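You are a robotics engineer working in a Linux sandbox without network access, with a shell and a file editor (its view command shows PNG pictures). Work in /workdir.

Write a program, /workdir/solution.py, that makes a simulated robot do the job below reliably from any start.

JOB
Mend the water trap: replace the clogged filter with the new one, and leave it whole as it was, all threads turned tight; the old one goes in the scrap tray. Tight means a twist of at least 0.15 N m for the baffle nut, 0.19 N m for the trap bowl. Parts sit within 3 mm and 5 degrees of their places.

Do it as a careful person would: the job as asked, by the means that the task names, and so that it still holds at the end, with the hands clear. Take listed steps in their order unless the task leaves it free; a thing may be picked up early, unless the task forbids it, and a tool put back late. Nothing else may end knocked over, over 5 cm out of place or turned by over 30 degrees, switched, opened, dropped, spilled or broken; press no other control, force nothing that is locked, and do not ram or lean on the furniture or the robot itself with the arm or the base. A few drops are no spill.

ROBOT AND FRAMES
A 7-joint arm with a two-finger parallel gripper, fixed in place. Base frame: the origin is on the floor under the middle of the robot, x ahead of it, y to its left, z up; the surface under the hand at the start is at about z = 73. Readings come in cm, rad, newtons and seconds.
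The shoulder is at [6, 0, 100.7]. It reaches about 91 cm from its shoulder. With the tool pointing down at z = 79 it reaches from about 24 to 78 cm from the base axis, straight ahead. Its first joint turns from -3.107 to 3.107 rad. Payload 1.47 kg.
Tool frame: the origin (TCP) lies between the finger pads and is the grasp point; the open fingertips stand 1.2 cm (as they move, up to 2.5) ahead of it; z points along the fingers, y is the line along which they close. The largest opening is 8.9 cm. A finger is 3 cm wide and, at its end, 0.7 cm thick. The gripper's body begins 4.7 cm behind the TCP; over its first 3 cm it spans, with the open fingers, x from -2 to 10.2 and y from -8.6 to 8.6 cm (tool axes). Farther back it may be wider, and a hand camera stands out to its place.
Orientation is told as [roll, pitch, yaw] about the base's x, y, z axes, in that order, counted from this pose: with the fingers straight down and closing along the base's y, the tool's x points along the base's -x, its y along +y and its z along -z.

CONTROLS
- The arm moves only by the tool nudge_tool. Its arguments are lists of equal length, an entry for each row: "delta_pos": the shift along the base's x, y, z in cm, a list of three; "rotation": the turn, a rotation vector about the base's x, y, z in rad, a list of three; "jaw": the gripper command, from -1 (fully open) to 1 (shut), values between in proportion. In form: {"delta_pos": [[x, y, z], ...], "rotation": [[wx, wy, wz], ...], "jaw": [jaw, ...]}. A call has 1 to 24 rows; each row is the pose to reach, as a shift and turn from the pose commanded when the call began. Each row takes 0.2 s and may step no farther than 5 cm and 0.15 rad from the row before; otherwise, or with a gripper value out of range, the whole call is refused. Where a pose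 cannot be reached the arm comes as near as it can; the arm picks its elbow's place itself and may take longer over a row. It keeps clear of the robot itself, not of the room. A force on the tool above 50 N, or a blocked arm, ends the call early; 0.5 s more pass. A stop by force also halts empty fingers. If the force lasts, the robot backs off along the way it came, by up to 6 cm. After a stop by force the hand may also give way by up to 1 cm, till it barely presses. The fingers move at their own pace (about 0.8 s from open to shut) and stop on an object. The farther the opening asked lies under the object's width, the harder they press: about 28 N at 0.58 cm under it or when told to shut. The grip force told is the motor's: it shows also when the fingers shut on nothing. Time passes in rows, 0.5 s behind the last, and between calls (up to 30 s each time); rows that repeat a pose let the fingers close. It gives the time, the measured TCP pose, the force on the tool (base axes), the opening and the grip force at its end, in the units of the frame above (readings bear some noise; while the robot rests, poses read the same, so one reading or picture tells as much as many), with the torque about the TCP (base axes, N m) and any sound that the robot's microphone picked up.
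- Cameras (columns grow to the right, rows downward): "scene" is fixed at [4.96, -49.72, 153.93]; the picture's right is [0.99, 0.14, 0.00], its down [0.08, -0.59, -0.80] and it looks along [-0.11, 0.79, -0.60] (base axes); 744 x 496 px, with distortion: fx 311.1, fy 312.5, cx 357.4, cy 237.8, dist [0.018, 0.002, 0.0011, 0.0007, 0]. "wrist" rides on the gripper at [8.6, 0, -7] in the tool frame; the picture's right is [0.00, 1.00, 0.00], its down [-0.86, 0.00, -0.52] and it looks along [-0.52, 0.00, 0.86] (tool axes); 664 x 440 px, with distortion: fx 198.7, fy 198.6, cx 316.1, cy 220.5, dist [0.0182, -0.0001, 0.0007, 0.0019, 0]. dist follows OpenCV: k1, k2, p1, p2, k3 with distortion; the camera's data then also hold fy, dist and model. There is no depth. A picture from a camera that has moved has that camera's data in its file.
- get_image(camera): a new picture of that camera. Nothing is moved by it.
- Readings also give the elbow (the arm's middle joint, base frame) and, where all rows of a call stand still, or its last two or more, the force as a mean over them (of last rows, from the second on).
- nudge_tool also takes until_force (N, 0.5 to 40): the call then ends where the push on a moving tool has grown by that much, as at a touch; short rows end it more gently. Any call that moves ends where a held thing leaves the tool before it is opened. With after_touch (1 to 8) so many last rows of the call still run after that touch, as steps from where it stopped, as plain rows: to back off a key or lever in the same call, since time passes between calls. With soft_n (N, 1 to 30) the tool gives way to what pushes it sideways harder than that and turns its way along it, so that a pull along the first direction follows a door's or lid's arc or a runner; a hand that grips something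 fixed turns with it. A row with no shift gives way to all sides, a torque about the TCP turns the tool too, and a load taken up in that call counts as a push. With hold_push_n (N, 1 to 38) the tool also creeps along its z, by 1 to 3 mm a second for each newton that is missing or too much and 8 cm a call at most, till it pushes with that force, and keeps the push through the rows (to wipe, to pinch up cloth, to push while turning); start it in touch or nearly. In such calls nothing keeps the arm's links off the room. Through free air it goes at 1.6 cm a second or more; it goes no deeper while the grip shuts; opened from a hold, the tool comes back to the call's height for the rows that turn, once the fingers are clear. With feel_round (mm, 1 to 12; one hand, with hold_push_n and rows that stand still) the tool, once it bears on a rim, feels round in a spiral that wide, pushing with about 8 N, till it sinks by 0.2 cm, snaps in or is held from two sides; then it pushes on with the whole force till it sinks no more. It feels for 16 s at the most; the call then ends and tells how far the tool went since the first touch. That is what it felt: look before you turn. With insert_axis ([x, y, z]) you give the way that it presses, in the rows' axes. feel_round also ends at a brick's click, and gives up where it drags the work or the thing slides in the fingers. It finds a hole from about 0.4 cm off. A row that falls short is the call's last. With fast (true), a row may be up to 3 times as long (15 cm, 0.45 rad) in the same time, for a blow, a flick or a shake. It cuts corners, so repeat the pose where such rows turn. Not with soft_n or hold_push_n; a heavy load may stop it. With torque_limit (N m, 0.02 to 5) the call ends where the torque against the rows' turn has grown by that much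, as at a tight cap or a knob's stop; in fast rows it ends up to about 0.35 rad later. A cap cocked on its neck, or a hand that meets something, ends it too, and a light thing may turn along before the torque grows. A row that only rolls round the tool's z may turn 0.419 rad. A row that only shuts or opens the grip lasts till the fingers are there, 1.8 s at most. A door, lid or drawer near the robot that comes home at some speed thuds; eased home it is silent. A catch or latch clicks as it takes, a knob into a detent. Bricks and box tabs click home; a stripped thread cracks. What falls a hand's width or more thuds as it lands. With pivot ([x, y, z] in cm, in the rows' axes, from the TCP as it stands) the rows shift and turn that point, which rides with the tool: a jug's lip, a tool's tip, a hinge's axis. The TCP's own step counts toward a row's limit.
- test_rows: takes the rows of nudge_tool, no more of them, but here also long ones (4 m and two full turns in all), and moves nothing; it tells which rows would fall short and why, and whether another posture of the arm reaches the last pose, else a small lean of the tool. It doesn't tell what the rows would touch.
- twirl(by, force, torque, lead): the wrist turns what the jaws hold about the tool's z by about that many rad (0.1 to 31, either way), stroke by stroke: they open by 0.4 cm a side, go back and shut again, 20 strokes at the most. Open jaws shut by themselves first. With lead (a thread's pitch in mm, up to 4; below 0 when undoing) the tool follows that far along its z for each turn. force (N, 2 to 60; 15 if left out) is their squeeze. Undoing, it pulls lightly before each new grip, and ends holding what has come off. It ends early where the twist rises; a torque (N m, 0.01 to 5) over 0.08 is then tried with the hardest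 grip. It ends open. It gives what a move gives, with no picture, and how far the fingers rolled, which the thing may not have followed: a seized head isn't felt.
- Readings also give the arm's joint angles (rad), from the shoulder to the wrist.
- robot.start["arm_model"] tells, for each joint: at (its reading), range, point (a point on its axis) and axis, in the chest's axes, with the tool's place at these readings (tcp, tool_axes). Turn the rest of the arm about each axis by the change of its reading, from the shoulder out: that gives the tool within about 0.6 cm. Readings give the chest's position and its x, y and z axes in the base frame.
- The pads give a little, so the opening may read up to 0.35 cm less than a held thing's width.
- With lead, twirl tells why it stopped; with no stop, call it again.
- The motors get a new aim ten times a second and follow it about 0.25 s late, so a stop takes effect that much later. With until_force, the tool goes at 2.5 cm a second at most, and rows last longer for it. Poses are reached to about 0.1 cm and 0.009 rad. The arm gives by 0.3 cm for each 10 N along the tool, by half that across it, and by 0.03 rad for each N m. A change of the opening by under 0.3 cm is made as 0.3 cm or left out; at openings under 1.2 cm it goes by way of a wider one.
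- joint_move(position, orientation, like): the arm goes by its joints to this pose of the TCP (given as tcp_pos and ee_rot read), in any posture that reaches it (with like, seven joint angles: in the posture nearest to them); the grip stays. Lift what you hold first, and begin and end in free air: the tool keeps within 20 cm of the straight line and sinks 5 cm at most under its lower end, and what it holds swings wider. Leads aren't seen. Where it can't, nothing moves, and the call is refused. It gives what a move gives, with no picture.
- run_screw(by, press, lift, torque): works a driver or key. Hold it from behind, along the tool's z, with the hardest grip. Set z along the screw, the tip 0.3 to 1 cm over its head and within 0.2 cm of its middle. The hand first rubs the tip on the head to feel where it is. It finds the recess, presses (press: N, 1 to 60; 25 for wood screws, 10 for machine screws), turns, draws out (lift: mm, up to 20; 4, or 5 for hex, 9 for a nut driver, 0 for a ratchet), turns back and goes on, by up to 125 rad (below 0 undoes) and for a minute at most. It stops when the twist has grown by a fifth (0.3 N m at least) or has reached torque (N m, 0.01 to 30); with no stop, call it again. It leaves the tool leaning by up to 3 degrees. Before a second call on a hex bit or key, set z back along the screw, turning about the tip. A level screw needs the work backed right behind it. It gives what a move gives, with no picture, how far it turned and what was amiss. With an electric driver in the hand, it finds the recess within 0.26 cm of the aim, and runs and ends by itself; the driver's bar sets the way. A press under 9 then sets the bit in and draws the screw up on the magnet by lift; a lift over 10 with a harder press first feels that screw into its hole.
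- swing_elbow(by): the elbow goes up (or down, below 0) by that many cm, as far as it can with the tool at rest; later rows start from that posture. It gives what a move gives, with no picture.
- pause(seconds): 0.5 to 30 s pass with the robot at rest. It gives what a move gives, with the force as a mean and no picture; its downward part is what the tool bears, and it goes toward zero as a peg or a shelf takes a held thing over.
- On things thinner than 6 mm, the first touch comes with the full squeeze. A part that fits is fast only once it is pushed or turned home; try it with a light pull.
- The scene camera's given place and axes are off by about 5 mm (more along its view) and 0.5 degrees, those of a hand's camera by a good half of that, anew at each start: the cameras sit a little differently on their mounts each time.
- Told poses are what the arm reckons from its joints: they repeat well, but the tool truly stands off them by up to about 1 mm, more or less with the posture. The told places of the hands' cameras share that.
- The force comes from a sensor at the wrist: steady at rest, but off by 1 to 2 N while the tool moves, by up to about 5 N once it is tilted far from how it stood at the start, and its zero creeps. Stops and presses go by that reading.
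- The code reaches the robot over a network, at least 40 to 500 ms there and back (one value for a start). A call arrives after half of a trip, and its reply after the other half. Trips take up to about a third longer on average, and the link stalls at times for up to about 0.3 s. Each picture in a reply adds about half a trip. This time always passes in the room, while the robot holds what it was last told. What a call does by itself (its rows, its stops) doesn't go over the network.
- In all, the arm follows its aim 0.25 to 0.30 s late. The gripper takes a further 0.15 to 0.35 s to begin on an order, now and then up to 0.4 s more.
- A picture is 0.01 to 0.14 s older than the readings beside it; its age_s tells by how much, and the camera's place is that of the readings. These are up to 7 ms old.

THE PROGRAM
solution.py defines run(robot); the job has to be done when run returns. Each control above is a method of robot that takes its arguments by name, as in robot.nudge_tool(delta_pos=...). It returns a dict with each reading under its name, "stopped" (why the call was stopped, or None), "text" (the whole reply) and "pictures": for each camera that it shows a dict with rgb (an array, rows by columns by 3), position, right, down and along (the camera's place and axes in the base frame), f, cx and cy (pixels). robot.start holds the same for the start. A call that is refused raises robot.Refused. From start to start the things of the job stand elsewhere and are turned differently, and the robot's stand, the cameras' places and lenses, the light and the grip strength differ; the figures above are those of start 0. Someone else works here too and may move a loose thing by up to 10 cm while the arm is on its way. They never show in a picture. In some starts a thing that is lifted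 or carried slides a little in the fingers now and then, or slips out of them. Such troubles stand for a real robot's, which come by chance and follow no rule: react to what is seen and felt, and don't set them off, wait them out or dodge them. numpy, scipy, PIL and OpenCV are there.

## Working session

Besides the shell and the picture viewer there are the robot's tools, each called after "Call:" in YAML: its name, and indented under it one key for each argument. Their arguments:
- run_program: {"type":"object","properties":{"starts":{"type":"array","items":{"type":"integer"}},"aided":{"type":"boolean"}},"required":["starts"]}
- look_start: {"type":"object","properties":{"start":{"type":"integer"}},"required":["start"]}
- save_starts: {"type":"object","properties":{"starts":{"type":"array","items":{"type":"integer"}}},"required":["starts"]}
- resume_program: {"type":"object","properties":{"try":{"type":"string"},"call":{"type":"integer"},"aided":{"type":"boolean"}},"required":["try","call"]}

Start 0 reads:
clock: 0.0
tcp_pos: [41.21, 33.94, 107.9]
ee_rot: [-0.002, -0.002, 0.0]
ft_force: [0.0, 0.0, 0.0]
moment: [0.01, -0.01, -0.01]
opening: 8.88
gripper_force: 0.1
joint angles: [0.738, 0.037, 0.03, 1.677, -0.002, 1.428, -2.374]
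elbow: [10.58, 4.39, 129.8]
chest position: [-0.01, 0.01, 100.71]
chest axes: [[1.0, 0.0, 0.0], [0.0, 1.0, 0.0], [0.0, 0.0, 1.0]]
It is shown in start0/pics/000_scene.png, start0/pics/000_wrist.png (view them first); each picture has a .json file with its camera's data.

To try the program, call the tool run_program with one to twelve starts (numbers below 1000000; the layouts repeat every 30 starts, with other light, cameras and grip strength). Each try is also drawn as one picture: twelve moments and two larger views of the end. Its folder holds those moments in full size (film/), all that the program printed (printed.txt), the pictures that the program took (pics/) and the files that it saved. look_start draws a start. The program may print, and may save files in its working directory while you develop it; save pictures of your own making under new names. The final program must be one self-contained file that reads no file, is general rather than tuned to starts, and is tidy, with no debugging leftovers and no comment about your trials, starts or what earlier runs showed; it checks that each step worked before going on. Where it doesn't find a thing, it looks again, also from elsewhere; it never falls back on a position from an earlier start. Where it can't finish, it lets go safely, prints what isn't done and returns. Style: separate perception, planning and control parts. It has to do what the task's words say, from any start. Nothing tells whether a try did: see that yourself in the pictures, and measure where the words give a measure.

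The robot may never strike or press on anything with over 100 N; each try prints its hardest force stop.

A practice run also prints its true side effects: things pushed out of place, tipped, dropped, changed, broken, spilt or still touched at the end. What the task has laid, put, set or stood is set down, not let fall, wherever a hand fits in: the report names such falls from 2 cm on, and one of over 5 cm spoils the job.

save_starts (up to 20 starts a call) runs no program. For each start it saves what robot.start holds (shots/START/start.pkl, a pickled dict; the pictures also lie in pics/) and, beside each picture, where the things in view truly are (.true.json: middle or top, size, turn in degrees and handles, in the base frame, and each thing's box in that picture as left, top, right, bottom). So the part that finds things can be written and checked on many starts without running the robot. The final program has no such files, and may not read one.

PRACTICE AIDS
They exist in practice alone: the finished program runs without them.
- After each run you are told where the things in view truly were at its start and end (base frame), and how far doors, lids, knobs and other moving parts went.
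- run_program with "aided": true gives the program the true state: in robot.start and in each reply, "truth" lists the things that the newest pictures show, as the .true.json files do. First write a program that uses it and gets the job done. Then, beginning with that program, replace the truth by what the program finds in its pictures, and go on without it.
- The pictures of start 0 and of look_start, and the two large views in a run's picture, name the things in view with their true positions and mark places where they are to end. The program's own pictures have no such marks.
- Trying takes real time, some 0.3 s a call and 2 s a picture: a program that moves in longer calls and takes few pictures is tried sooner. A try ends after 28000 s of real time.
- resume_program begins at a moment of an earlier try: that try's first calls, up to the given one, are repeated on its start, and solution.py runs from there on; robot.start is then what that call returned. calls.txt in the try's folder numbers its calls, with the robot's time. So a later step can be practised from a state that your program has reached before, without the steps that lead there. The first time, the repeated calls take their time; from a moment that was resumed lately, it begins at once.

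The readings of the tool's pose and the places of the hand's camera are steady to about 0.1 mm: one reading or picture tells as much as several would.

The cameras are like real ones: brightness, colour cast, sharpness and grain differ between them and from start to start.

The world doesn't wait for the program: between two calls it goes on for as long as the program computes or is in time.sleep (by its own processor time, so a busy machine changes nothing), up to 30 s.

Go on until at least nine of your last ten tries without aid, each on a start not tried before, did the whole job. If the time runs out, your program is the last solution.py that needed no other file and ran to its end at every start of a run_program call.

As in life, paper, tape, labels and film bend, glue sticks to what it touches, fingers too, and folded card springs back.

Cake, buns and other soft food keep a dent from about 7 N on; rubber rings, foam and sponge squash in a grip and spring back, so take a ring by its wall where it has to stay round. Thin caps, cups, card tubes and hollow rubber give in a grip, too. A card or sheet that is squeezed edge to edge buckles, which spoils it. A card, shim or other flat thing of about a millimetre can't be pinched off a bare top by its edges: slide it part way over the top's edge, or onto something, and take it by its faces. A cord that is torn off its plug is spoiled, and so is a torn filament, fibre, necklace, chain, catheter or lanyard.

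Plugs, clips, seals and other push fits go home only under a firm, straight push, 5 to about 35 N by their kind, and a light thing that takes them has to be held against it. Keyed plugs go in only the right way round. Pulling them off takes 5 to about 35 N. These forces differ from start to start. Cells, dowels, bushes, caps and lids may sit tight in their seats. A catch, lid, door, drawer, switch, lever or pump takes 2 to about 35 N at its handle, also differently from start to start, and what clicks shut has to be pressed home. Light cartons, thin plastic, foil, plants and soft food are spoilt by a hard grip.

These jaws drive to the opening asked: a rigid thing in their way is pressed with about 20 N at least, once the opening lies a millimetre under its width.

```bash
cd /workdir; ls -laR . | head -50; cat start0/pics/*.json; nproc; free -g; python3 -V
```

```text
.:
total 16
drwxr-xr-x  4 agent agent 4096 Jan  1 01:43 .
drwxr-xr-x 22 root  root  4096 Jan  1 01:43 ..
drwxr-xr-x  2 agent agent 4096 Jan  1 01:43 pics
drwxr-xr-x  3 agent agent 4096 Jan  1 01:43 start0

./pics:
total 8
drwxr-xr-x 2 agent agent 4096 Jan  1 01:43 .
drwxr-xr-x 4 agent agent 4096 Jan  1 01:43 ..

./start0:
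total 12
drwxr-xr-x 3 agent agent 4096 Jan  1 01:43 .
drwxr-xr-x 4 agent agent 4096 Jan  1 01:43 ..
drwxr-xr-x 2 agent agent 4096 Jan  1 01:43 pics

./start0/pics:
total 912
drwxr-xr-x 2 agent agent   4096 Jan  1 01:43 .
drwxr-xr-x 3 agent agent   4096 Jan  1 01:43 ..
-rw-r--r-- 1 agent agent    270 Jan  1  1970 000_scene.json
-rw-r--r-- 1 agent agent 578187 Jan  1  1970 000_scene.png
-rw-r--r-- 1 agent agent    273 Jan  1  1970 000_wrist.json
-rw-r--r-- 1 agent agent 334460 Jan  1  1970 000_wrist.png
{"position": [4.96, -49.72, 153.93], "right": [0.9901, 0.1401, 0.0], "down": [0.0838, -0.5923, -0.8013], "along": [-0.1123, 0.7934, -0.5982], "f": 311.1, "cx": 357.4, "cy": 237.8, "fy": 312.5, "dist": [0.018, 0.002, 0.0011, 0.0007, 0], "model": "radial", "age_s": 0.048}{"position": [32.55, 33.89, 114.86], "right": [-0.0008, 1.0, -0.0024], "down": [0.8549, 0.0019, 0.5188], "along": [0.5188, -0.0016, -0.8549], "f": 198.7, "cx": 316.1, "cy": 220.5, "fy": 198.6, "dist": [0.0182, -0.0001, 0.0007, 0.0019, 0], "model": "radial", "age_s": 0.039}2
               total        used        free      shared  buff/cache   available
Mem:               3           0           3           0           0           3
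Swap:              0           0           0
Python 3.13.15
```

View /workdir/start0/pics/000_scene.png

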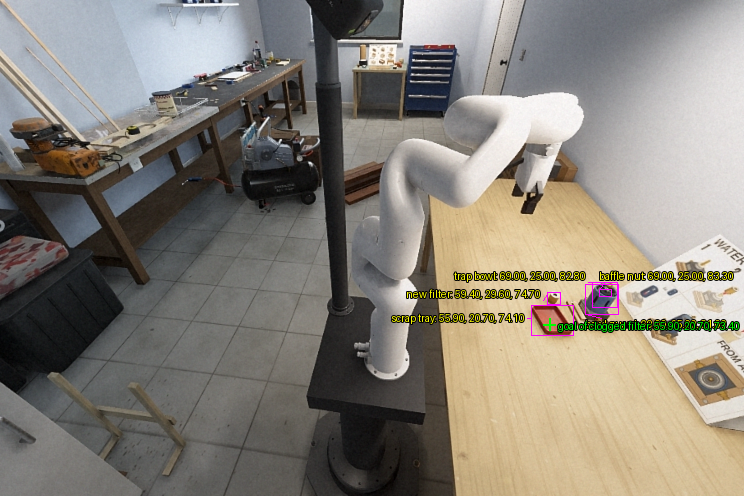

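View /workdir/start0/pics/000_wrist.png

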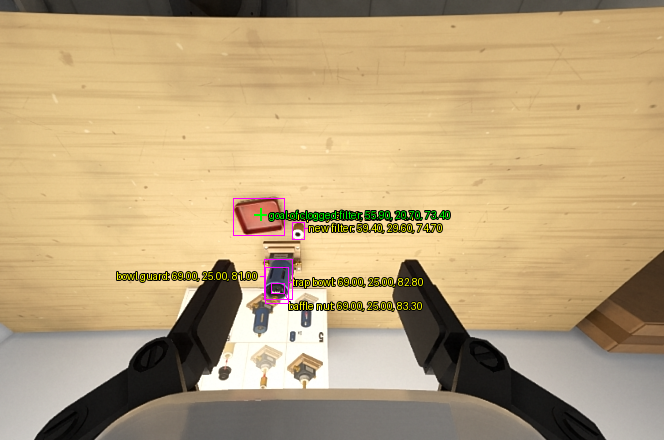

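Call:
save_starts:
  starts: [0,1,2,3,4,5,6,7,8,9,10,11,12,13,14,15,16,17,18,19]

```text
shots/0: start.pkl, pics/000_scene.true.json, pics/000_wrist.true.json
shots/1: start.pkl, pics/000_scene.true.json, pics/000_wrist.true.json
shots/2: start.pkl, pics/000_scene.true.json, pics/000_wrist.true.json
shots/3: start.pkl, pics/000_scene.true.json, pics/000_wrist.true.json
shots/4: start.pkl, pics/000_scene.true.json, pics/000_wrist.true.json
shots/5: start.pkl, pics/000_scene.true.json, pics/000_wrist.true.json
shots/6: start.pkl, pics/000_scene.true.json, pics/000_wrist.true.json
shots/7: start.pkl, pics/000_scene.true.json, pics/000_wrist.true.json
shots/8: start.pkl, pics/000_scene.true.json, pics/000_wrist.true.json
shots/9: start.pkl, pics/000_scene.true.json, pics/000_wrist.true.json
shots/10: start.pkl, pics/000_scene.true.json, pics/000_wrist.true.json
shots/11: start.pkl, pics/000_scene.true.json, pics/000_wrist.true.json
shots/12: start.pkl, pics/000_scene.true.json, pics/000_wrist.true.json
shots/13: start.pkl, pics/000_scene.true.json, pics/000_wrist.true.json
shots/14: start.pkl, pics/000_scene.true.json, pics/000_wrist.true.json
shots/15: start.pkl, pics/000_scene.true.json, pics/000_wrist.true.json
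shots/16: start.pkl, pics/000_scene.true.json, pics/000_wrist.true.json
shots/17: start.pkl, pics/000_scene.true.json, pics/000_wrist.true.json
shots/18: start.pkl, pics/000_scene.true.json, pics/000_wrist.true.json
shots/19: start.pkl, pics/000_scene.true.json, pics/000_wrist.true.json
```

Call:
look_start:
  start: 1

```text
clock: 0.0
tcp_pos: [39.76, -6.24, 106.82]
ee_rot: [0.0, 0.0, 0.002]
ft_force: [0.0, 0.1, -0.1]
moment: [-0.01, 0.0, 0.0]
opening: 8.88
gripper_force: 0.0
joint angles: [-1.595, -0.97, 0.855, 2.129, 0.682, 1.731, 2.25]
elbow: [10.51, 22.09, 120.1]
chest position: [-0.02, 0.0, 100.69]
chest axes: [[1.0, 0.0004, 0.0], [-0.0004, 1.0, 0.0], [0.0, 0.0, 1.0]]
pictures: runs/002_start1/pics/000_scene.png, runs/002_start1/pics/000_wrist.png
```

```bash
cd /workdir; ls -R shots/0 runs; cat shots/0/pics/000_scene.true.json; echo; cat shots/0/pics/000_wrist.true.json; python3 -c "
import pickle
d=pickle.load(open('shots/0/start.pkl','rb'))
for k,v in d.items():
    if k=='pictures':
        for c,p in v.items(): print(c,{a:(b if a!='rgb' else b.shape) for a,b in p.items()})
    else: print(k,repr(v))
"
```

```text
runs:
002_start1

runs/002_start1:
pics

runs/002_start1/pics:
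000_scene.json
000_scene.png
000_wrist.json
000_wrist.png

shots/0:
pics
start.pkl

shots/0/pics:
000_scene.json
000_scene.png
000_scene.true.json
000_wrist.json
000_wrist.png
000_wrist.true.json
{"time_s": 0.0, "things": [{"name": "new filter", "centre": [59.4, 29.6, 74.7], "size": [2.6, 2.6, 3.4], "yaw": 138.0, "tilt": 0, "foot_top_z": [73.0, 76.4], "box": [547, 292, 560, 304]}, {"name": "baffle nut", "centre": [69.0, 25.0, 83.3], "size": [3.2, 3.2, 1.5], "yaw": -90.0, "tilt": 0, "foot_top_z": [82.6, 84.1], "box": [599, 289, 611, 296]}, {"name": "trap bowl", "centre": [69.0, 25.0, 82.8], "size": [4.8, 4.8, 9.6], "yaw": -90.0, "tilt": 0, "foot_top_z": [78.0, 87.6], "box": [592, 282, 617, 307]}, {"name": "bowl guard", "centre": [69.0, 25.0, 81.0], "size": [5.6, 5.6, 7.2], "yaw": -90.0, "tilt": 0, "foot_top_z": [77.4, 84.6], "box": [585, 284, 618, 314]}, {"name": "scrap tray", "top": [55.9, 20.7, 73.4], "size": [9.4, 7.4], "yaw": 99.0}, {"name": "scrap tray", "centre": [55.9, 20.7, 74.1], "size": [10.0, 8.0, 2.2], "yaw": 99.0, "tilt": 0, "foot_top_z": [73.0, 75.2], "box": [531, 305, 573, 335]}]}
{"time_s": 0.0, "things": [{"name": "new filter", "centre": [59.4, 29.6, 74.7], "size": [2.6, 2.6, 3.4], "yaw": 138.0, "tilt": 0, "foot_top_z": [73.0, 76.4], "box": [292, 222, 304, 239]}, {"name": "baffle nut", "centre": [69.0, 25.0, 83.3], "size": [3.2, 3.2, 1.5], "yaw": -90.0, "tilt": 0, "foot_top_z": [82.6, 84.1], "box": [271, 283, 284, 293]}, {"name": "trap bowl", "centre": [69.0, 25.0, 82.8], "size": [4.8, 4.8, 9.6], "yaw": -90.0, "tilt": 0, "foot_top_z": [78.0, 87.6], "box": [265, 267, 288, 303]}, {"name": "bowl guard", "centre": [69.0, 25.0, 81.0], "size": [5.6, 5.6, 7.2], "yaw": -90.0, "tilt": 0, "foot_top_z": [77.4, 84.6], "box": [264, 259, 292, 299]}, {"name": "scrap tray",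 "top": [55.9, 20.7, 73.4], "size": [9.4, 7.4], "yaw": 99.0}, {"name": "scrap tray", "centre": [55.9, 20.7, 74.1], "size": [10.0, 8.0, 2.2], "yaw": 99.0, "tilt": 0, "foot_top_z": [73.0, 75.2], "box": [233, 198, 284, 235]}]}stopped None
text 'clock: 0.0\ntcp_pos: [41.21, 33.94, 107.9]\nee_rot: [-0.002, -0.002, 0.0]\nft_force: [0.0, 0.0, 0.0]\nmoment: [0.01, -0.01, -0.01]\nopening: 8.88\ngripper_force: 0.1\njoint angles: [0.738, 0.037, 0.03, 1.677, -0.002, 1.428, -2.374]\nelbow: [10.58, 4.39, 129.8]\nchest position: [-0.01, 0.01, 100.71]\nchest axes: [[1.0, 0.0, 0.0], [0.0, 1.0, 0.0], [0.0, 0.0, 1.0]]'
clock 0.0
tcp_pos [41.21, 33.94, 107.9]
ee_rot [-0.002, -0.002, 0.0]
ft_force [0.0, 0.0, 0.0]
moment [0.01, -0.01, -0.01]
opening 8.88
gripper_force 0.1
joint angles [0.738, 0.037, 0.03, 1.677, -0.002, 1.428, -2.374]
elbow [10.58, 4.39, 129.8]
chest position [-0.01, 0.01, 100.71]
chest axes [[1.0, 0.0, 0.0], [0.0, 1.0, 0.0], [0.0, 0.0, 1.0]]
scene {'position': array([  4.96, -49.72, 153.93]), 'right': array([0.9901, 0.1401, 0.    ]), 'down': array([ 0.0838, -0.5923, -0.8013]), 'along': array([-0.1123,  0.7934, -0.5982]), 'f': 311.1, 'cx': 357.4, 'cy': 237.8, 'fy': 312.5, 'dist': array([0.018 , 0.002 , 0.0011, 0.0007, 0.    ]), 'model': 'radial', 'age_s': 0.048, 'rgb': (496, 744, 3)}
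wrist {'position': array([ 32.55,  33.89, 114.86]), 'right': array([-8.0e-04,  1.0e+00, -2.4e-03]), 'down': array([0.8549, 0.0019, 0.5188]), 'along': array([ 0.5188, -0.0016, -0.8549]), 'f': 198.7, 'cx': 316.1, 'cy': 220.5, 'fy': 198.6, 'dist': array([ 0.0182, -0.0001,  0.0007,  0.0019,  0.    ]), 'model': 'radial', 'age_s': 0.039, 'rgb': (440, 664, 3)}
arm_model {'at': [0.7388, 0.03613, 0.02985, 1.67796, -0.00244, 1.42768, -2.3733], 'range': [[-3.05433, 3.05433], [-2.02458, 2.05949], [-3.05433, 3.05433], [-0.05236, 3.15905], [-3.05433, 3.05433], [-1.65806, 3.10669], [-3.05433, 3.05433]], 'point': [[6.0, 0.0, 0.0], [6.0, 0.0, 0.0], [6.78, 0.71, 29.28], [10.55, 4.36, 29.09], [35.72, 28.69, 31.88], [35.72, 28.69, 31.88], [41.19, 33.96, 22.18]], 'axis': [[0.0, 0.0, 1.0], [-0.6734, 0.7393, 0.0], [0.0267, 0.0243, 0.9994], [-0.6951, 0.7189, 0.0011], [0.7114, 0.6881, -0.1427], [-0.6954, 0.7187, -0.0013], [0.0009, -0.001, -1.0]], 'slides': [False, False, False, False, False, False, False], 'tcp': [41.21, 33.95, 7.2], 'tool_axes': [[-1.0, -0.0006, -0.0009], [-0.0006, 1.0, -0.001], [0.0009, -0.001, -1.0]]}
```

View /workdir/runs/002_start1/pics/000_scene.png

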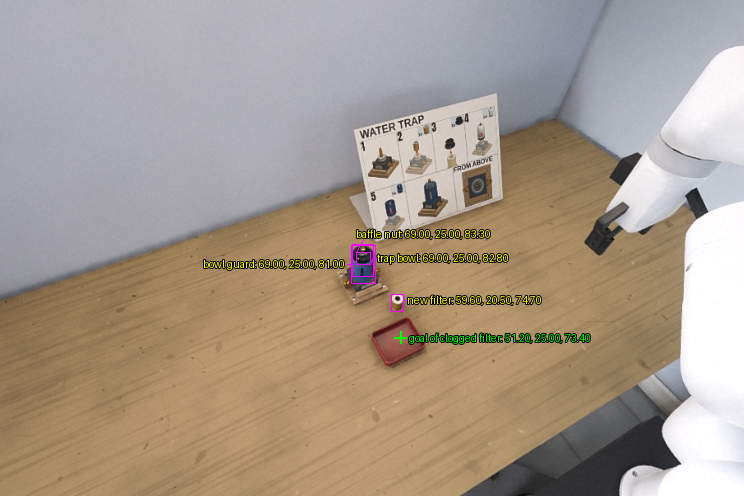

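View /workdir/runs/002_start1/pics/000_wrist.png

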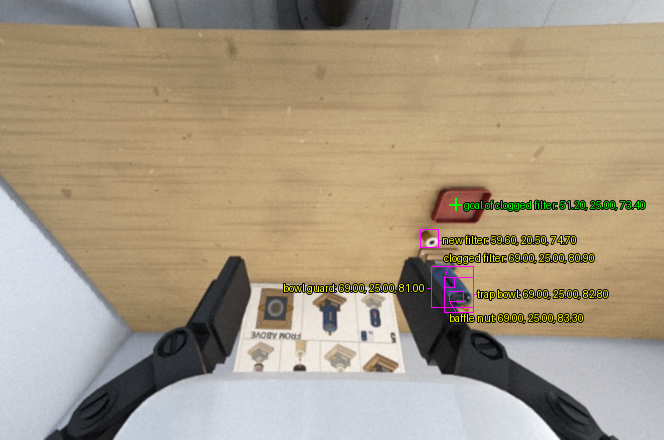

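Call:
save_starts:
  starts: [20,21,22,23,24,25,26,27,28,29]

```text
shots/20: start.pkl, pics/000_scene.true.json, pics/000_wrist.true.json
shots/21: start.pkl, pics/000_scene.true.json, pics/000_wrist.true.json
shots/22: start.pkl, pics/000_scene.true.json, pics/000_wrist.true.json
shots/23: start.pkl, pics/000_scene.true.json, pics/000_wrist.true.json
shots/24: start.pkl, pics/000_scene.true.json, pics/000_wrist.true.json
shots/25: start.pkl, pics/000_scene.true.json, pics/000_wrist.true.json
shots/26: start.pkl, pics/000_scene.true.json, pics/000_wrist.true.json
shots/27: start.pkl, pics/000_scene.true.json, pics/000_wrist.true.json
shots/28: start.pkl, pics/000_scene.true.json, pics/000_wrist.true.json
shots/29: start.pkl, pics/000_scene.true.json, pics/000_wrist.true.json
```

```bash
cd /workdir; cat > tab.py <<'E'
import pickle,json,numpy as np
from PIL import Image
for s in range(30):
    d=pickle.load(open(f'shots/{s}/start.pkl','rb'))
    T={}
    for c in('scene','wrist'):
        for t in json.load(open(f'shots/{s}/pics/000_{c}.true.json'))['things']:
            if 'centre' in t: T[t['name']]=t
    P=d.get('pictures',d)
    print(s,d['tcp_pos'],d['ee_rot'],'cam',P['scene']['position'],P['scene']['f'],P['wrist']['f'],P['wrist']['rgb'].shape,P['scene']['rgb'].shape)
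    for k,t in T.items(): print('    ',k,t['centre'],t['size'],t['yaw'],t['foot_top_z'])
for c in ('scene','wrist'):
  for g in range(3):
    ims=[Image.fromarray(pickle.load(open(f'shots/{s}/start.pkl','rb'))[c]['rgb']) for s in range(g*10,g*10+10)]
    W=Image.new('RGB',(4*500,3*333))
    for i,im in enumerate(ims): W.paste(im.resize((500,333)),(i%4*500,i//4*333))
    W.save(f'pics/sheet_{c}{g}.png')
E
python3 tab.py
```

```text
0 [41.21, 33.94, 107.9] [-0.002, -0.002, 0.0] cam [  4.96 -49.72 153.93] 311.1 198.7 (440, 664, 3) (496, 744, 3)
     new filter [59.4, 29.6, 74.7] [2.6, 2.6, 3.4] 138.0 [73.0, 76.4]
     baffle nut [69.0, 25.0, 83.3] [3.2, 3.2, 1.5] -90.0 [82.6, 84.1]
     trap bowl [69.0, 25.0, 82.8] [4.8, 4.8, 9.6] -90.0 [78.0, 87.6]
     bowl guard [69.0, 25.0, 81.0] [5.6, 5.6, 7.2] -90.0 [77.4, 84.6]
     scrap tray [55.9, 20.7, 74.1] [10.0, 8.0, 2.2] 99.0 [73.0, 75.2]
1 [39.76, -6.24, 106.82] [0.0, 0.0, 0.002] cam [ 22.2   49.9  153.88] 381.3 198.7 (440, 664, 3) (496, 744, 3)
     new filter [59.6, 20.5, 74.7] [2.6, 2.6, 3.4] -55.0 [73.0, 76.4]
     baffle nut [69.0, 25.0, 83.3] [3.2, 3.2, 1.5] -90.0 [82.6, 84.1]
     trap bowl [69.0, 25.0, 82.8] [4.8, 4.8, 9.6] -90.0 [78.0, 87.6]
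     bowl guard [69.0, 25.0, 81.0] [5.6, 5.6, 7.2] -90.0 [77.4, 84.6]
     clogged filter [69.0, 25.0, 80.9] [2.6, 2.6, 3.4] -90.0 [79.2, 82.6]
2 [38.59, -6.59, 105.46] [0.0, 0.0, 0.0] cam [  5.27  64.9  137.94] 348.7 198.7 (440, 664, 3) (496, 744, 3)
     new filter [53.8, 28.9, 74.7] [2.6, 2.6, 3.4] -94.0 [73.0, 76.4]
     baffle nut [64.0, 25.0, 83.3] [3.2, 3.2, 1.5] -90.0 [82.6, 84.1]
     trap bowl [64.0, 25.0, 82.8] [4.8, 4.8, 9.6] -90.0 [78.0, 87.6]
     bowl guard [64.0, 25.0, 81.0] [5.6, 5.6, 7.2] -90.0 [77.4, 84.6]
     clogged filter [64.0, 25.0, 80.9] [2.6, 2.6, 3.4] -90.0 [79.2, 82.6]
3 [33.75, 41.38, 111.18] [0.0, 0.0, 0.0] cam [ 21.98 -64.66 138.05] 321.4 198.7 (440, 664, 3) (496, 744, 3)
     new filter [72.6, 23.8, 74.7] [2.6, 2.6, 3.4] -87.0 [73.0, 76.4]
     baffle nut [64.0, 20.0, 83.3] [3.2, 3.2, 1.5] -90.0 [82.6, 84.1]
     trap bowl [64.0, 20.0, 82.8] [4.8, 4.8, 9.6] -90.0 [78.0, 87.6]
     bowl guard [64.0, 20.0, 81.0] [5.6, 5.6, 7.2] -90.0 [77.4, 84.6]
     scrap tray [45.6, 22.5, 74.1] [10.0, 8.0, 2.2] -95.0 [73.0, 75.2]
4 [43.99, -14.36, 113.09] [-0.002, 0.0, 0.0] cam [  5.21  64.8  137.95] 375.6 198.7 (440, 664, 3) (496, 744, 3)
     new filter [54.5, 24.2, 74.7] [2.6, 2.6, 3.4] 123.0 [73.0, 76.4]
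     baffle nut [64.0, 25.0, 83.3] [3.2, 3.2, 1.5] -90.0 [82.6, 84.1]
     trap bowl [64.0, 25.0, 82.8] [4.8, 4.8, 9.6] -90.0 [78.0, 87.6]
     bowl guard [64.0, 25.0, 81.0] [5.6, 5.6, 7.2] -90.0 [77.4, 84.6]
     clogged filter [64.0, 25.0, 80.9] [2.6, 2.6, 3.4] -90.0 [79.2, 82.6]
5 [41.92, 19.88, 113.98] [0.0, 0.0, 0.0] cam [ 22.17 -49.71 138.02] 363.9 198.7 (440, 664, 3) (496, 744, 3)
     new filter [59.7, 24.2, 74.7] [2.6, 2.6, 3.4] -56.0 [73.0, 76.4]
     baffle nut [69.0, 25.0, 83.3] [3.2, 3.2, 1.5] -90.0 [82.6, 84.1]
     trap bowl [69.0, 25.0, 82.8] [4.8, 4.8, 9.6] -90.0 [78.0, 87.6]
     bowl guard [69.0, 25.0, 81.0] [5.6, 5.6, 7.2] -90.0 [77.4, 84.6]
     scrap tray [51.2, 25.0, 74.1] [10.0, 8.0, 2.2] -90.0 [73.0, 75.2]
6 [39.13, 34.08, 106.98] [0.0, -0.004, 0.002] cam [ 22.2  -49.74 138.02] 303.2 198.7 (440, 664, 3) (496, 744, 3)
     new filter [77.9, 9.5, 74.7] [2.6, 2.6, 3.4] -60.0 [73.0, 76.4]
     baffle nut [69.0, 5.0, 83.3] [3.2, 3.2, 1.5] -90.0 [82.6, 84.1]
     trap bowl [69.0, 5.0, 82.8] [4.8, 4.8, 9.6] -90.0 [78.0, 87.6]
     bowl guard [69.0, 5.0, 81.0] [5.6, 5.6, 7.2] -90.0 [77.4, 84.6]
     clogged filter [69.0, 5.0, 80.9] [2.6, 2.6, 3.4] -90.0 [79.2, 82.6]
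7 [45.17, -10.0, 107.0] [0.0, 0.0, 0.002] cam [  5.13  64.75 137.94] 339.4 198.7 (440, 664, 3) (496, 744, 3)
     new filter [82.2, 17.2, 74.7] [2.6, 2.6, 3.4] -49.0 [73.0, 76.4]
     baffle nut [69.0, 20.0, 83.3] [3.2, 3.2, 1.5] -90.0 [82.6, 84.1]
     trap bowl [69.0, 20.0, 82.8] [4.8, 4.8, 9.6] -90.0 [78.0, 87.6]
     bowl guard [69.0, 20.0, 81.0] [5.6, 5.6, 7.2] -90.0 [77.4, 84.6]
     clogged filter [69.0, 20.0, 80.9] [2.6, 2.6, 3.4] -90.0 [79.2, 82.6]
     water trap leaflet [80.6, -11.2, 86.3] [42.0, 19.3, 26.5] -83.0 [73.0, 99.5]
8 [42.52, 18.09, 107.17] [-0.002, 0.0, 0.002] cam [  5.31  49.99 137.96] 336.9 198.7 (440, 664, 3) (496, 744, 3)
     new filter [55.8, 25.8, 74.7] [2.6, 2.6, 3.4] 95.0 [73.0, 76.4]
     baffle nut [64.0, 25.0, 83.3] [3.2, 3.2, 1.5] -90.0 [82.6, 84.1]
     trap bowl [64.0, 25.0, 82.8] [4.8, 4.8, 9.6] -90.0 [78.0, 87.6]
     bowl guard [64.0, 25.0, 81.0] [5.6, 5.6, 7.2] -90.0 [77.4, 84.6]
     clogged filter [64.0, 25.0, 80.9] [2.6, 2.6, 3.4] -90.0 [79.2, 82.6]
     scrap tray [46.6, 21.4, 74.1] [10.0, 8.0, 2.2] -167.0 [73.0, 75.2]
9 [43.72, -7.99, 112.36] [0.0, -0.002, 0.0] cam [  5.28 -49.88 137.96] 357.1 198.7 (440, 664, 3) (496, 744, 3)
     new filter [54.6, 33.4, 74.7] [2.6, 2.6, 3.4] -152.0 [73.0, 76.4]
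     baffle nut [64.0, 30.0, 83.3] [3.2, 3.2, 1.5] -90.0 [82.6, 84.1]
     trap bowl [64.0, 30.0, 82.8] [4.8, 4.8, 9.6] -90.0 [78.0, 87.6]
     bowl guard [64.0, 30.0, 81.0] [5.6, 5.6, 7.2] -90.0 [77.4, 84.6]
     clogged filter [64.0, 30.0, 80.9] [2.6, 2.6, 3.4] -90.0 [79.2, 82.6]
10 [39.75, 12.72, 115.27] [0.004, -0.002, 0.0] cam [  5.27  64.84 137.97] 363.4 198.7 (440, 664, 3) (496, 744, 3)
     new filter [54.3, 29.2, 74.7] [2.6, 2.6, 3.4] 18.0 [73.0, 76.4]
     baffle nut [64.0, 30.0, 83.3] [3.2, 3.2, 1.5] -90.0 [82.6, 84.1]
     trap bowl [64.0, 30.0, 82.8] [4.8, 4.8, 9.6] -90.0 [78.0, 87.6]
     bowl guard [64.0, 30.0, 81.0] [5.6, 5.6, 7.2] -90.0 [77.4, 84.6]
     clogged filter [64.0, 30.0, 80.9] [2.6, 2.6, 3.4] -90.0 [79.2, 82.6]
     scrap tray [44.8, 28.4, 74.1] [10.0, 8.0, 2.2] -51.0 [73.0, 75.2]
11 [42.4, 20.36, 113.84] [-0.002, 0.0, 0.0] cam [  5.31  64.93 137.98] 390.0 198.7 (440, 664, 3) (496, 744, 3)
     new filter [55.0, 21.6, 74.7] [2.6, 2.6, 3.4] -73.0 [73.0, 76.4]
     baffle nut [64.0, 20.0, 83.3] [3.2, 3.2, 1.5] -90.0 [82.6, 84.1]
     trap bowl [64.0, 20.0, 82.8] [4.8, 4.8, 9.6] -90.0 [78.0, 87.6]
     bowl guard [64.0, 20.0, 81.0] [5.6, 5.6, 7.2] -90.0 [77.4, 84.6]
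     clogged filter [64.0, 20.0, 80.9] [2.6, 2.6, 3.4] -90.0 [79.2, 82.6]
     scrap tray [46.2, 20.0, 74.1] [10.0, 8.0, 2.2] -90.0 [73.0, 75.2]
12 [24.14, 44.34, 110.01] [0.0, 0.0, 0.002] cam [ 39.94  49.87 137.83] 310.5 198.7 (440, 664, 3) (496, 744, 3)
     new filter [76.5, 23.5, 74.7] [2.6, 2.6, 3.4] 177.0 [73.0, 76.4]
     baffle nut [69.0, 20.0, 83.3] [3.2, 3.2, 1.5] -90.0 [82.6, 84.1]
     trap bowl [69.0, 20.0, 82.8] [4.8, 4.8, 9.6] -90.0 [78.0, 87.6]
     bowl guard [69.0, 20.0, 81.0] [5.6, 5.6, 7.2] -90.0 [77.4, 84.6]
13 [35.71, -29.41, 114.5] [0.0, 0.0, 0.0] cam [  5.2   64.78 137.96] 330.8 198.7 (440, 664, 3) (496, 744, 3)
     new filter [80.2, 4.2, 74.7] [2.6, 2.6, 3.4] -10.0 [73.0, 76.4]
     baffle nut [69.0, 5.0, 83.3] [3.2, 3.2, 1.5] -90.0 [82.6, 84.1]
     trap bowl [69.0, 5.0, 82.8] [4.8, 4.8, 9.6] -90.0 [78.0, 87.6]
     bowl guard [69.0, 5.0, 81.0] [5.6, 5.6, 7.2] -90.0 [77.4, 84.6]
     clogged filter [69.0, 5.0, 80.9] [2.6, 2.6, 3.4] -90.0 [79.2, 82.6]
14 [39.61, -23.85, 106.02] [0.0, 0.002, 0.0] cam [ 21.91  64.68 138.02] 294.6 198.7 (440, 664, 3) (496, 744, 3)
     new filter [80.9, 4.3, 74.7] [2.6, 2.6, 3.4] 69.0 [73.0, 76.4]
     baffle nut [69.0, 5.0, 83.3] [3.2, 3.2, 1.5] -90.0 [82.6, 84.1]
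     trap bowl [69.0, 5.0, 82.8] [4.8, 4.8, 9.6] -90.0 [78.0, 87.6]
     bowl guard [69.0, 5.0, 81.0] [5.6, 5.6, 7.2] -90.0 [77.4, 84.6]
     clogged filter [69.0, 5.0, 80.9] [2.6, 2.6, 3.4] -90.0 [79.2, 82.6]
15 [39.13, 2.38, 115.28] [0.002, -0.002, 0.0] cam [ 22.15 -64.73 137.97] 370.7 198.7 (440, 664, 3) (496, 744, 3)
     new filter [54.7, 16.9, 74.7] [2.6, 2.6, 3.4] -97.0 [73.0, 76.4]
     baffle nut [64.0, 20.0, 83.3] [3.2, 3.2, 1.5] -90.0 [82.6, 84.1]
     trap bowl [64.0, 20.0, 82.8] [4.8, 4.8, 9.6] -90.0 [78.0, 87.6]
     bowl guard [64.0, 20.0, 81.0] [5.6, 5.6, 7.2] -90.0 [77.4, 84.6]
16 [27.77, 40.88, 113.27] [0.0, 0.0, 0.002] cam [ 40.07 -64.7  153.96] 326.8 198.7 (440, 664, 3) (496, 744, 3)
     new filter [58.2, 23.9, 74.7] [2.6, 2.6, 3.4] -86.0 [73.0, 76.4]
     baffle nut [69.0, 20.0, 83.3] [3.2, 3.2, 1.5] -90.0 [82.6, 84.1]
     trap bowl [69.0, 20.0, 82.8] [4.8, 4.8, 9.6] -90.0 [78.0, 87.6]
     bowl guard [69.0, 20.0, 81.0] [5.6, 5.6, 7.2] -90.0 [77.4, 84.6]
17 [41.28, -1.44, 108.41] [0.002, 0.0, -0.002] cam [  5.27  64.91 137.94] 295.9 198.7 (440, 664, 3) (496, 744, 3)
     new filter [55.0, 30.5, 74.7] [2.6, 2.6, 3.4] 176.0 [73.0, 76.4]
     baffle nut [64.0, 30.0, 83.3] [3.2, 3.2, 1.5] -90.0 [82.6, 84.1]
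     trap bowl [64.0, 30.0, 82.8] [4.8, 4.8, 9.6] -90.0 [78.0, 87.6]
     bowl guard [64.0, 30.0, 81.0] [5.6, 5.6, 7.2] -90.0 [77.4, 84.6]
     clogged filter [64.0, 30.0, 80.9] [2.6, 2.6, 3.4] -90.0 [79.2, 82.6]
18 [36.87, 35.15, 110.67] [0.0, 0.0, -0.002] cam [  5.08  64.73 137.94] 356.5 198.7 (440, 664, 3) (496, 744, 3)
     new filter [59.3, 30.6, 74.7] [2.6, 2.6, 3.4] -4.0 [73.0, 76.4]
     baffle nut [69.0, 30.0, 83.3] [3.2, 3.2, 1.5] -90.0 [82.6, 84.1]
     trap bowl [69.0, 30.0, 82.8] [4.8, 4.8, 9.6] -90.0 [78.0, 87.6]
     bowl guard [69.0, 30.0, 81.0] [5.6, 5.6, 7.2] -90.0 [77.4, 84.6]
     clogged filter [69.0, 30.0, 80.9] [2.6, 2.6, 3.4] -90.0 [79.2, 82.6]
     scrap tray [51.2, 30.0, 74.1] [10.0, 8.0, 2.2] -90.0 [73.0, 75.2]
19 [34.94, -7.3, 112.17] [0.0, 0.0, 0.002] cam [  5.08 -64.72 137.95] 350.5 198.7 (440, 664, 3) (496, 744, 3)
     new filter [80.8, 7.0, 74.7] [2.6, 2.6, 3.4] 96.0 [73.0, 76.4]
     baffle nut [69.0, 5.0, 83.3] [3.2, 3.2, 1.5] -90.0 [82.6, 84.1]
     trap bowl [69.0, 5.0, 82.8] [4.8, 4.8, 9.6] -90.0 [78.0, 87.6]
     bowl guard [69.0, 5.0, 81.0] [5.6, 5.6, 7.2] -90.0 [77.4, 84.6]
20 [46.62, -6.99, 111.86] [0.0, 0.0, 0.0] cam [ 22.18 -64.72 138.01] 356.1 198.7 (440, 664, 3) (496, 744, 3)
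     new filter [60.5, 19.7, 74.7] [2.6, 2.6, 3.4] -98.0 [73.0, 76.4]
     baffle nut [69.0, 15.0, 83.3] [3.2, 3.2, 1.5] -90.0 [82.6, 84.1]
     trap bowl [69.0, 15.0, 82.8] [4.8, 4.8, 9.6] -90.0 [78.0, 87.6]
     bowl guard [69.0, 15.0, 81.0] [5.6, 5.6, 7.2] -90.0 [77.4, 84.6]
     clogged filter [69.0, 15.0, 80.9] [2.6, 2.6, 3.4] -90.0 [79.2, 82.6]
     scrap tray [51.2, 15.0, 74.1] [10.0, 8.0, 2.2] -90.0 [73.0, 75.2]
21 [41.11, 29.96, 113.42] [0.0, 0.0, 0.0] cam [  5.25  50.01 137.9 ] 378.8 198.7 (440, 664, 3) (496, 744, 3)
     new filter [54.2, 21.5, 74.7] [2.6, 2.6, 3.4] 107.0 [73.0, 76.4]
     baffle nut [64.0, 25.0, 83.3] [3.2, 3.2, 1.5] -90.0 [82.6, 84.1]
     trap bowl [64.0, 25.0, 82.8] [4.8, 4.8, 9.6] -90.0 [78.0, 87.6]
     bowl guard [64.0, 25.0, 81.0] [5.6, 5.6, 7.2] -90.0 [77.4, 84.6]
     clogged filter [64.0, 25.0, 80.9] [2.6, 2.6, 3.4] -90.0 [79.2, 82.6]
     scrap tray [46.2, 25.0, 74.1] [10.0, 8.0, 2.2] -90.0 [73.0, 75.2]
22 [47.57, -9.8, 111.65] [0.0, 0.0, 0.0] cam [  5.41  64.82 137.97] 336.1 198.7 (440, 664, 3) (496, 744, 3)
     new filter [54.7, 13.2, 74.7] [2.6, 2.6, 3.4] -150.0 [73.0, 76.4]
     baffle nut [64.0, 15.0, 83.3] [3.2, 3.2, 1.5] -90.0 [82.6, 84.1]
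     trap bowl [64.0, 15.0, 82.8] [4.8, 4.8, 9.6] -90.0 [78.0, 87.6]
     bowl guard [64.0, 15.0, 81.0] [5.6, 5.6, 7.2] -90.0 [77.4, 84.6]
     clogged filter [64.0, 15.0, 80.9] [2.6, 2.6, 3.4] -90.0 [79.2, 82.6]
23 [34.38, 12.62, 105.75] [-0.002, 0.0, 0.002] cam [ 22.16 -64.72 138.02] 313.2 198.7 (440, 664, 3) (496, 744, 3)
     new filter [59.9, 17.1, 74.7] [2.6, 2.6, 3.4] -175.0 [73.0, 76.4]
     baffle nut [69.0, 20.0, 83.3] [3.2, 3.2, 1.5] -90.0 [82.6, 84.1]
     trap bowl [69.0, 20.0, 82.8] [4.8, 4.8, 9.6] -90.0 [78.0, 87.6]
     bowl guard [69.0, 20.0, 81.0] [5.6, 5.6, 7.2] -90.0 [77.4, 84.6]
     clogged filter [69.0, 20.0, 80.9] [2.6, 2.6, 3.4] -90.0 [79.2, 82.6]
     scrap tray [51.2, 20.0, 74.1] [10.0, 8.0, 2.2] -90.0 [73.0, 75.2]
24 [40.58, 1.2, 108.73] [0.002, -0.002, 0.003] cam [ 21.9  -49.71 137.98] 315.2 198.7 (440, 664, 3) (496, 744, 3)
     new filter [58.6, 25.4, 74.7] [2.6, 2.6, 3.4] -84.0 [73.0, 76.4]
     baffle nut [69.0, 30.0, 83.3] [3.2, 3.2, 1.5] -90.0 [82.6, 84.1]
     trap bowl [69.0, 30.0, 82.8] [4.8, 4.8, 9.6] -90.0 [78.0, 87.6]
     bowl guard [69.0, 30.0, 81.0] [5.6, 5.6, 7.2] -90.0 [77.4, 84.6]
     clogged filter [69.0, 30.0, 80.9] [2.6, 2.6, 3.4] -90.0 [79.2, 82.6]
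25 [44.62, -10.45, 113.2] [0.0, 0.0, 0.002] cam [  5.09 -64.66 154.09] 310.2 198.7 (440, 664, 3) (496, 744, 3)
     new filter [71.6, 15.5, 74.7] [2.6, 2.6, 3.4] 60.0 [73.0, 76.4]
     baffle nut [64.0, 20.0, 83.3] [3.2, 3.2, 1.5] -90.0 [82.6, 84.1]
     trap bowl [64.0, 20.0, 82.8] [4.8, 4.8, 9.6] -90.0 [78.0, 87.6]
     bowl guard [64.0, 20.0, 81.0] [5.6, 5.6, 7.2] -90.0 [77.4, 84.6]
     clogged filter [64.0, 20.0, 80.9] [2.6, 2.6, 3.4] -90.0 [79.2, 82.6]
26 [40.41, 9.33, 114.13] [0.0, 0.0, 0.0] cam [ 22.12  49.86 153.84] 341.1 198.7 (440, 664, 3) (496, 744, 3)
     new filter [56.6, 20.9, 74.7] [2.6, 2.6, 3.4] 90.0 [73.0, 76.4]
     baffle nut [64.0, 25.0, 83.3] [3.2, 3.2, 1.5] -90.0 [82.6, 84.1]
     trap bowl [64.0, 25.0, 82.8] [4.8, 4.8, 9.6] -90.0 [78.0, 87.6]
     bowl guard [64.0, 25.0, 81.0] [5.6, 5.6, 7.2] -90.0 [77.4, 84.6]
27 [45.93, -5.52, 106.73] [0.0, -0.002, -0.002] cam [ 22.21 -64.86 137.89] 345.4 198.7 (440, 664, 3) (496, 744, 3)
     new filter [54.5, 18.1, 74.7] [2.6, 2.6, 3.4] -36.0 [73.0, 76.4]
     baffle nut [64.0, 15.0, 83.3] [3.2, 3.2, 1.5] -90.0 [82.6, 84.1]
     trap bowl [64.0, 15.0, 82.8] [4.8, 4.8, 9.6] -90.0 [78.0, 87.6]
     bowl guard [64.0, 15.0, 81.0] [5.6, 5.6, 7.2] -90.0 [77.4, 84.6]
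     clogged filter [64.0, 15.0, 80.9] [2.6, 2.6, 3.4] -90.0 [79.2, 82.6]
     scrap tray [46.7, 10.6, 74.1] [10.0, 8.0, 2.2] 88.0 [73.0, 75.2]
     water trap leaflet [77.9, -15.7, 86.3] [42.0, 19.3, 26.5] -80.0 [73.0, 99.5]
28 [37.11, 38.37, 108.05] [0.002, 0.0, -0.004] cam [ 22.07 -49.68 138.03] 314.7 198.7 (440, 664, 3) (496, 744, 3)
     new filter [60.1, 20.8, 74.7] [2.6, 2.6, 3.4] 142.0 [73.0, 76.4]
     baffle nut [69.0, 25.0, 83.3] [3.2, 3.2, 1.5] -90.0 [82.6, 84.1]
     trap bowl [69.0, 25.0, 82.8] [4.8, 4.8, 9.6] -90.0 [78.0, 87.6]
     bowl guard [69.0, 25.0, 81.0] [5.6, 5.6, 7.2] -90.0 [77.4, 84.6]
     clogged filter [69.0, 25.0, 80.9] [2.6, 2.6, 3.4] -90.0 [79.2, 82.6]
     scrap tray [51.2, 28.0, 74.1] [10.0, 8.0, 2.2] -74.0 [73.0, 75.2]
29 [38.48, -5.2, 105.93] [0.0, 0.0, 0.002] cam [ 39.94  64.72 137.94] 301.5 198.7 (440, 664, 3) (496, 744, 3)
     new filter [80.1, -0.4, 74.7] [2.6, 2.6, 3.4] 143.0 [73.0, 76.4]
     baffle nut [69.0, -5.0, 83.3] [3.2, 3.2, 1.5] -90.0 [82.6, 84.1]
     trap bowl [69.0, -5.0, 82.8] [4.8, 4.8, 9.6] -90.0 [78.0, 87.6]
     bowl guard [69.0, -5.0, 81.0] [5.6, 5.6, 7.2] -90.0 [77.4, 84.6]
     scrap tray [51.2, -5.0, 74.1] [10.0, 8.0, 2.2] -90.0 [73.0, 75.2]Traceback (most recent call last):
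  File "/workdir/tab.py", line 14, in <module>
    ims=[Image.fromarray(pickle.load(open(f'shots/{s}/start.pkl','rb'))[c]['rgb']) for s in range(g*10,g*10+10)]
                         ~~~~~~~~~~~~~~~~~~~~~~~~~~~~~~~~~~~~~~~~~~~~~~^^^
KeyError: 'scene'
```

```bash
cd /workdir; cat > sheets.py <<'E'
import pickle
from PIL import Image
for c in ('scene','wrist'):
  for g in range(3):
    ims=[Image.fromarray(pickle.load(open(f'shots/{s}/start.pkl','rb'))['pictures'][c]['rgb']) for s in range(g*10,g*10+10)]
    W=Image.new('RGB',(4*500,3*333))
    for i,im in enumerate(ims): W.paste(im.resize((500,333)),(i%4*500,i//4*333))
    W.save(f'pics/sheet_{c}{g}.png')
E
python3 sheets.py
```

```text
(no output)
```

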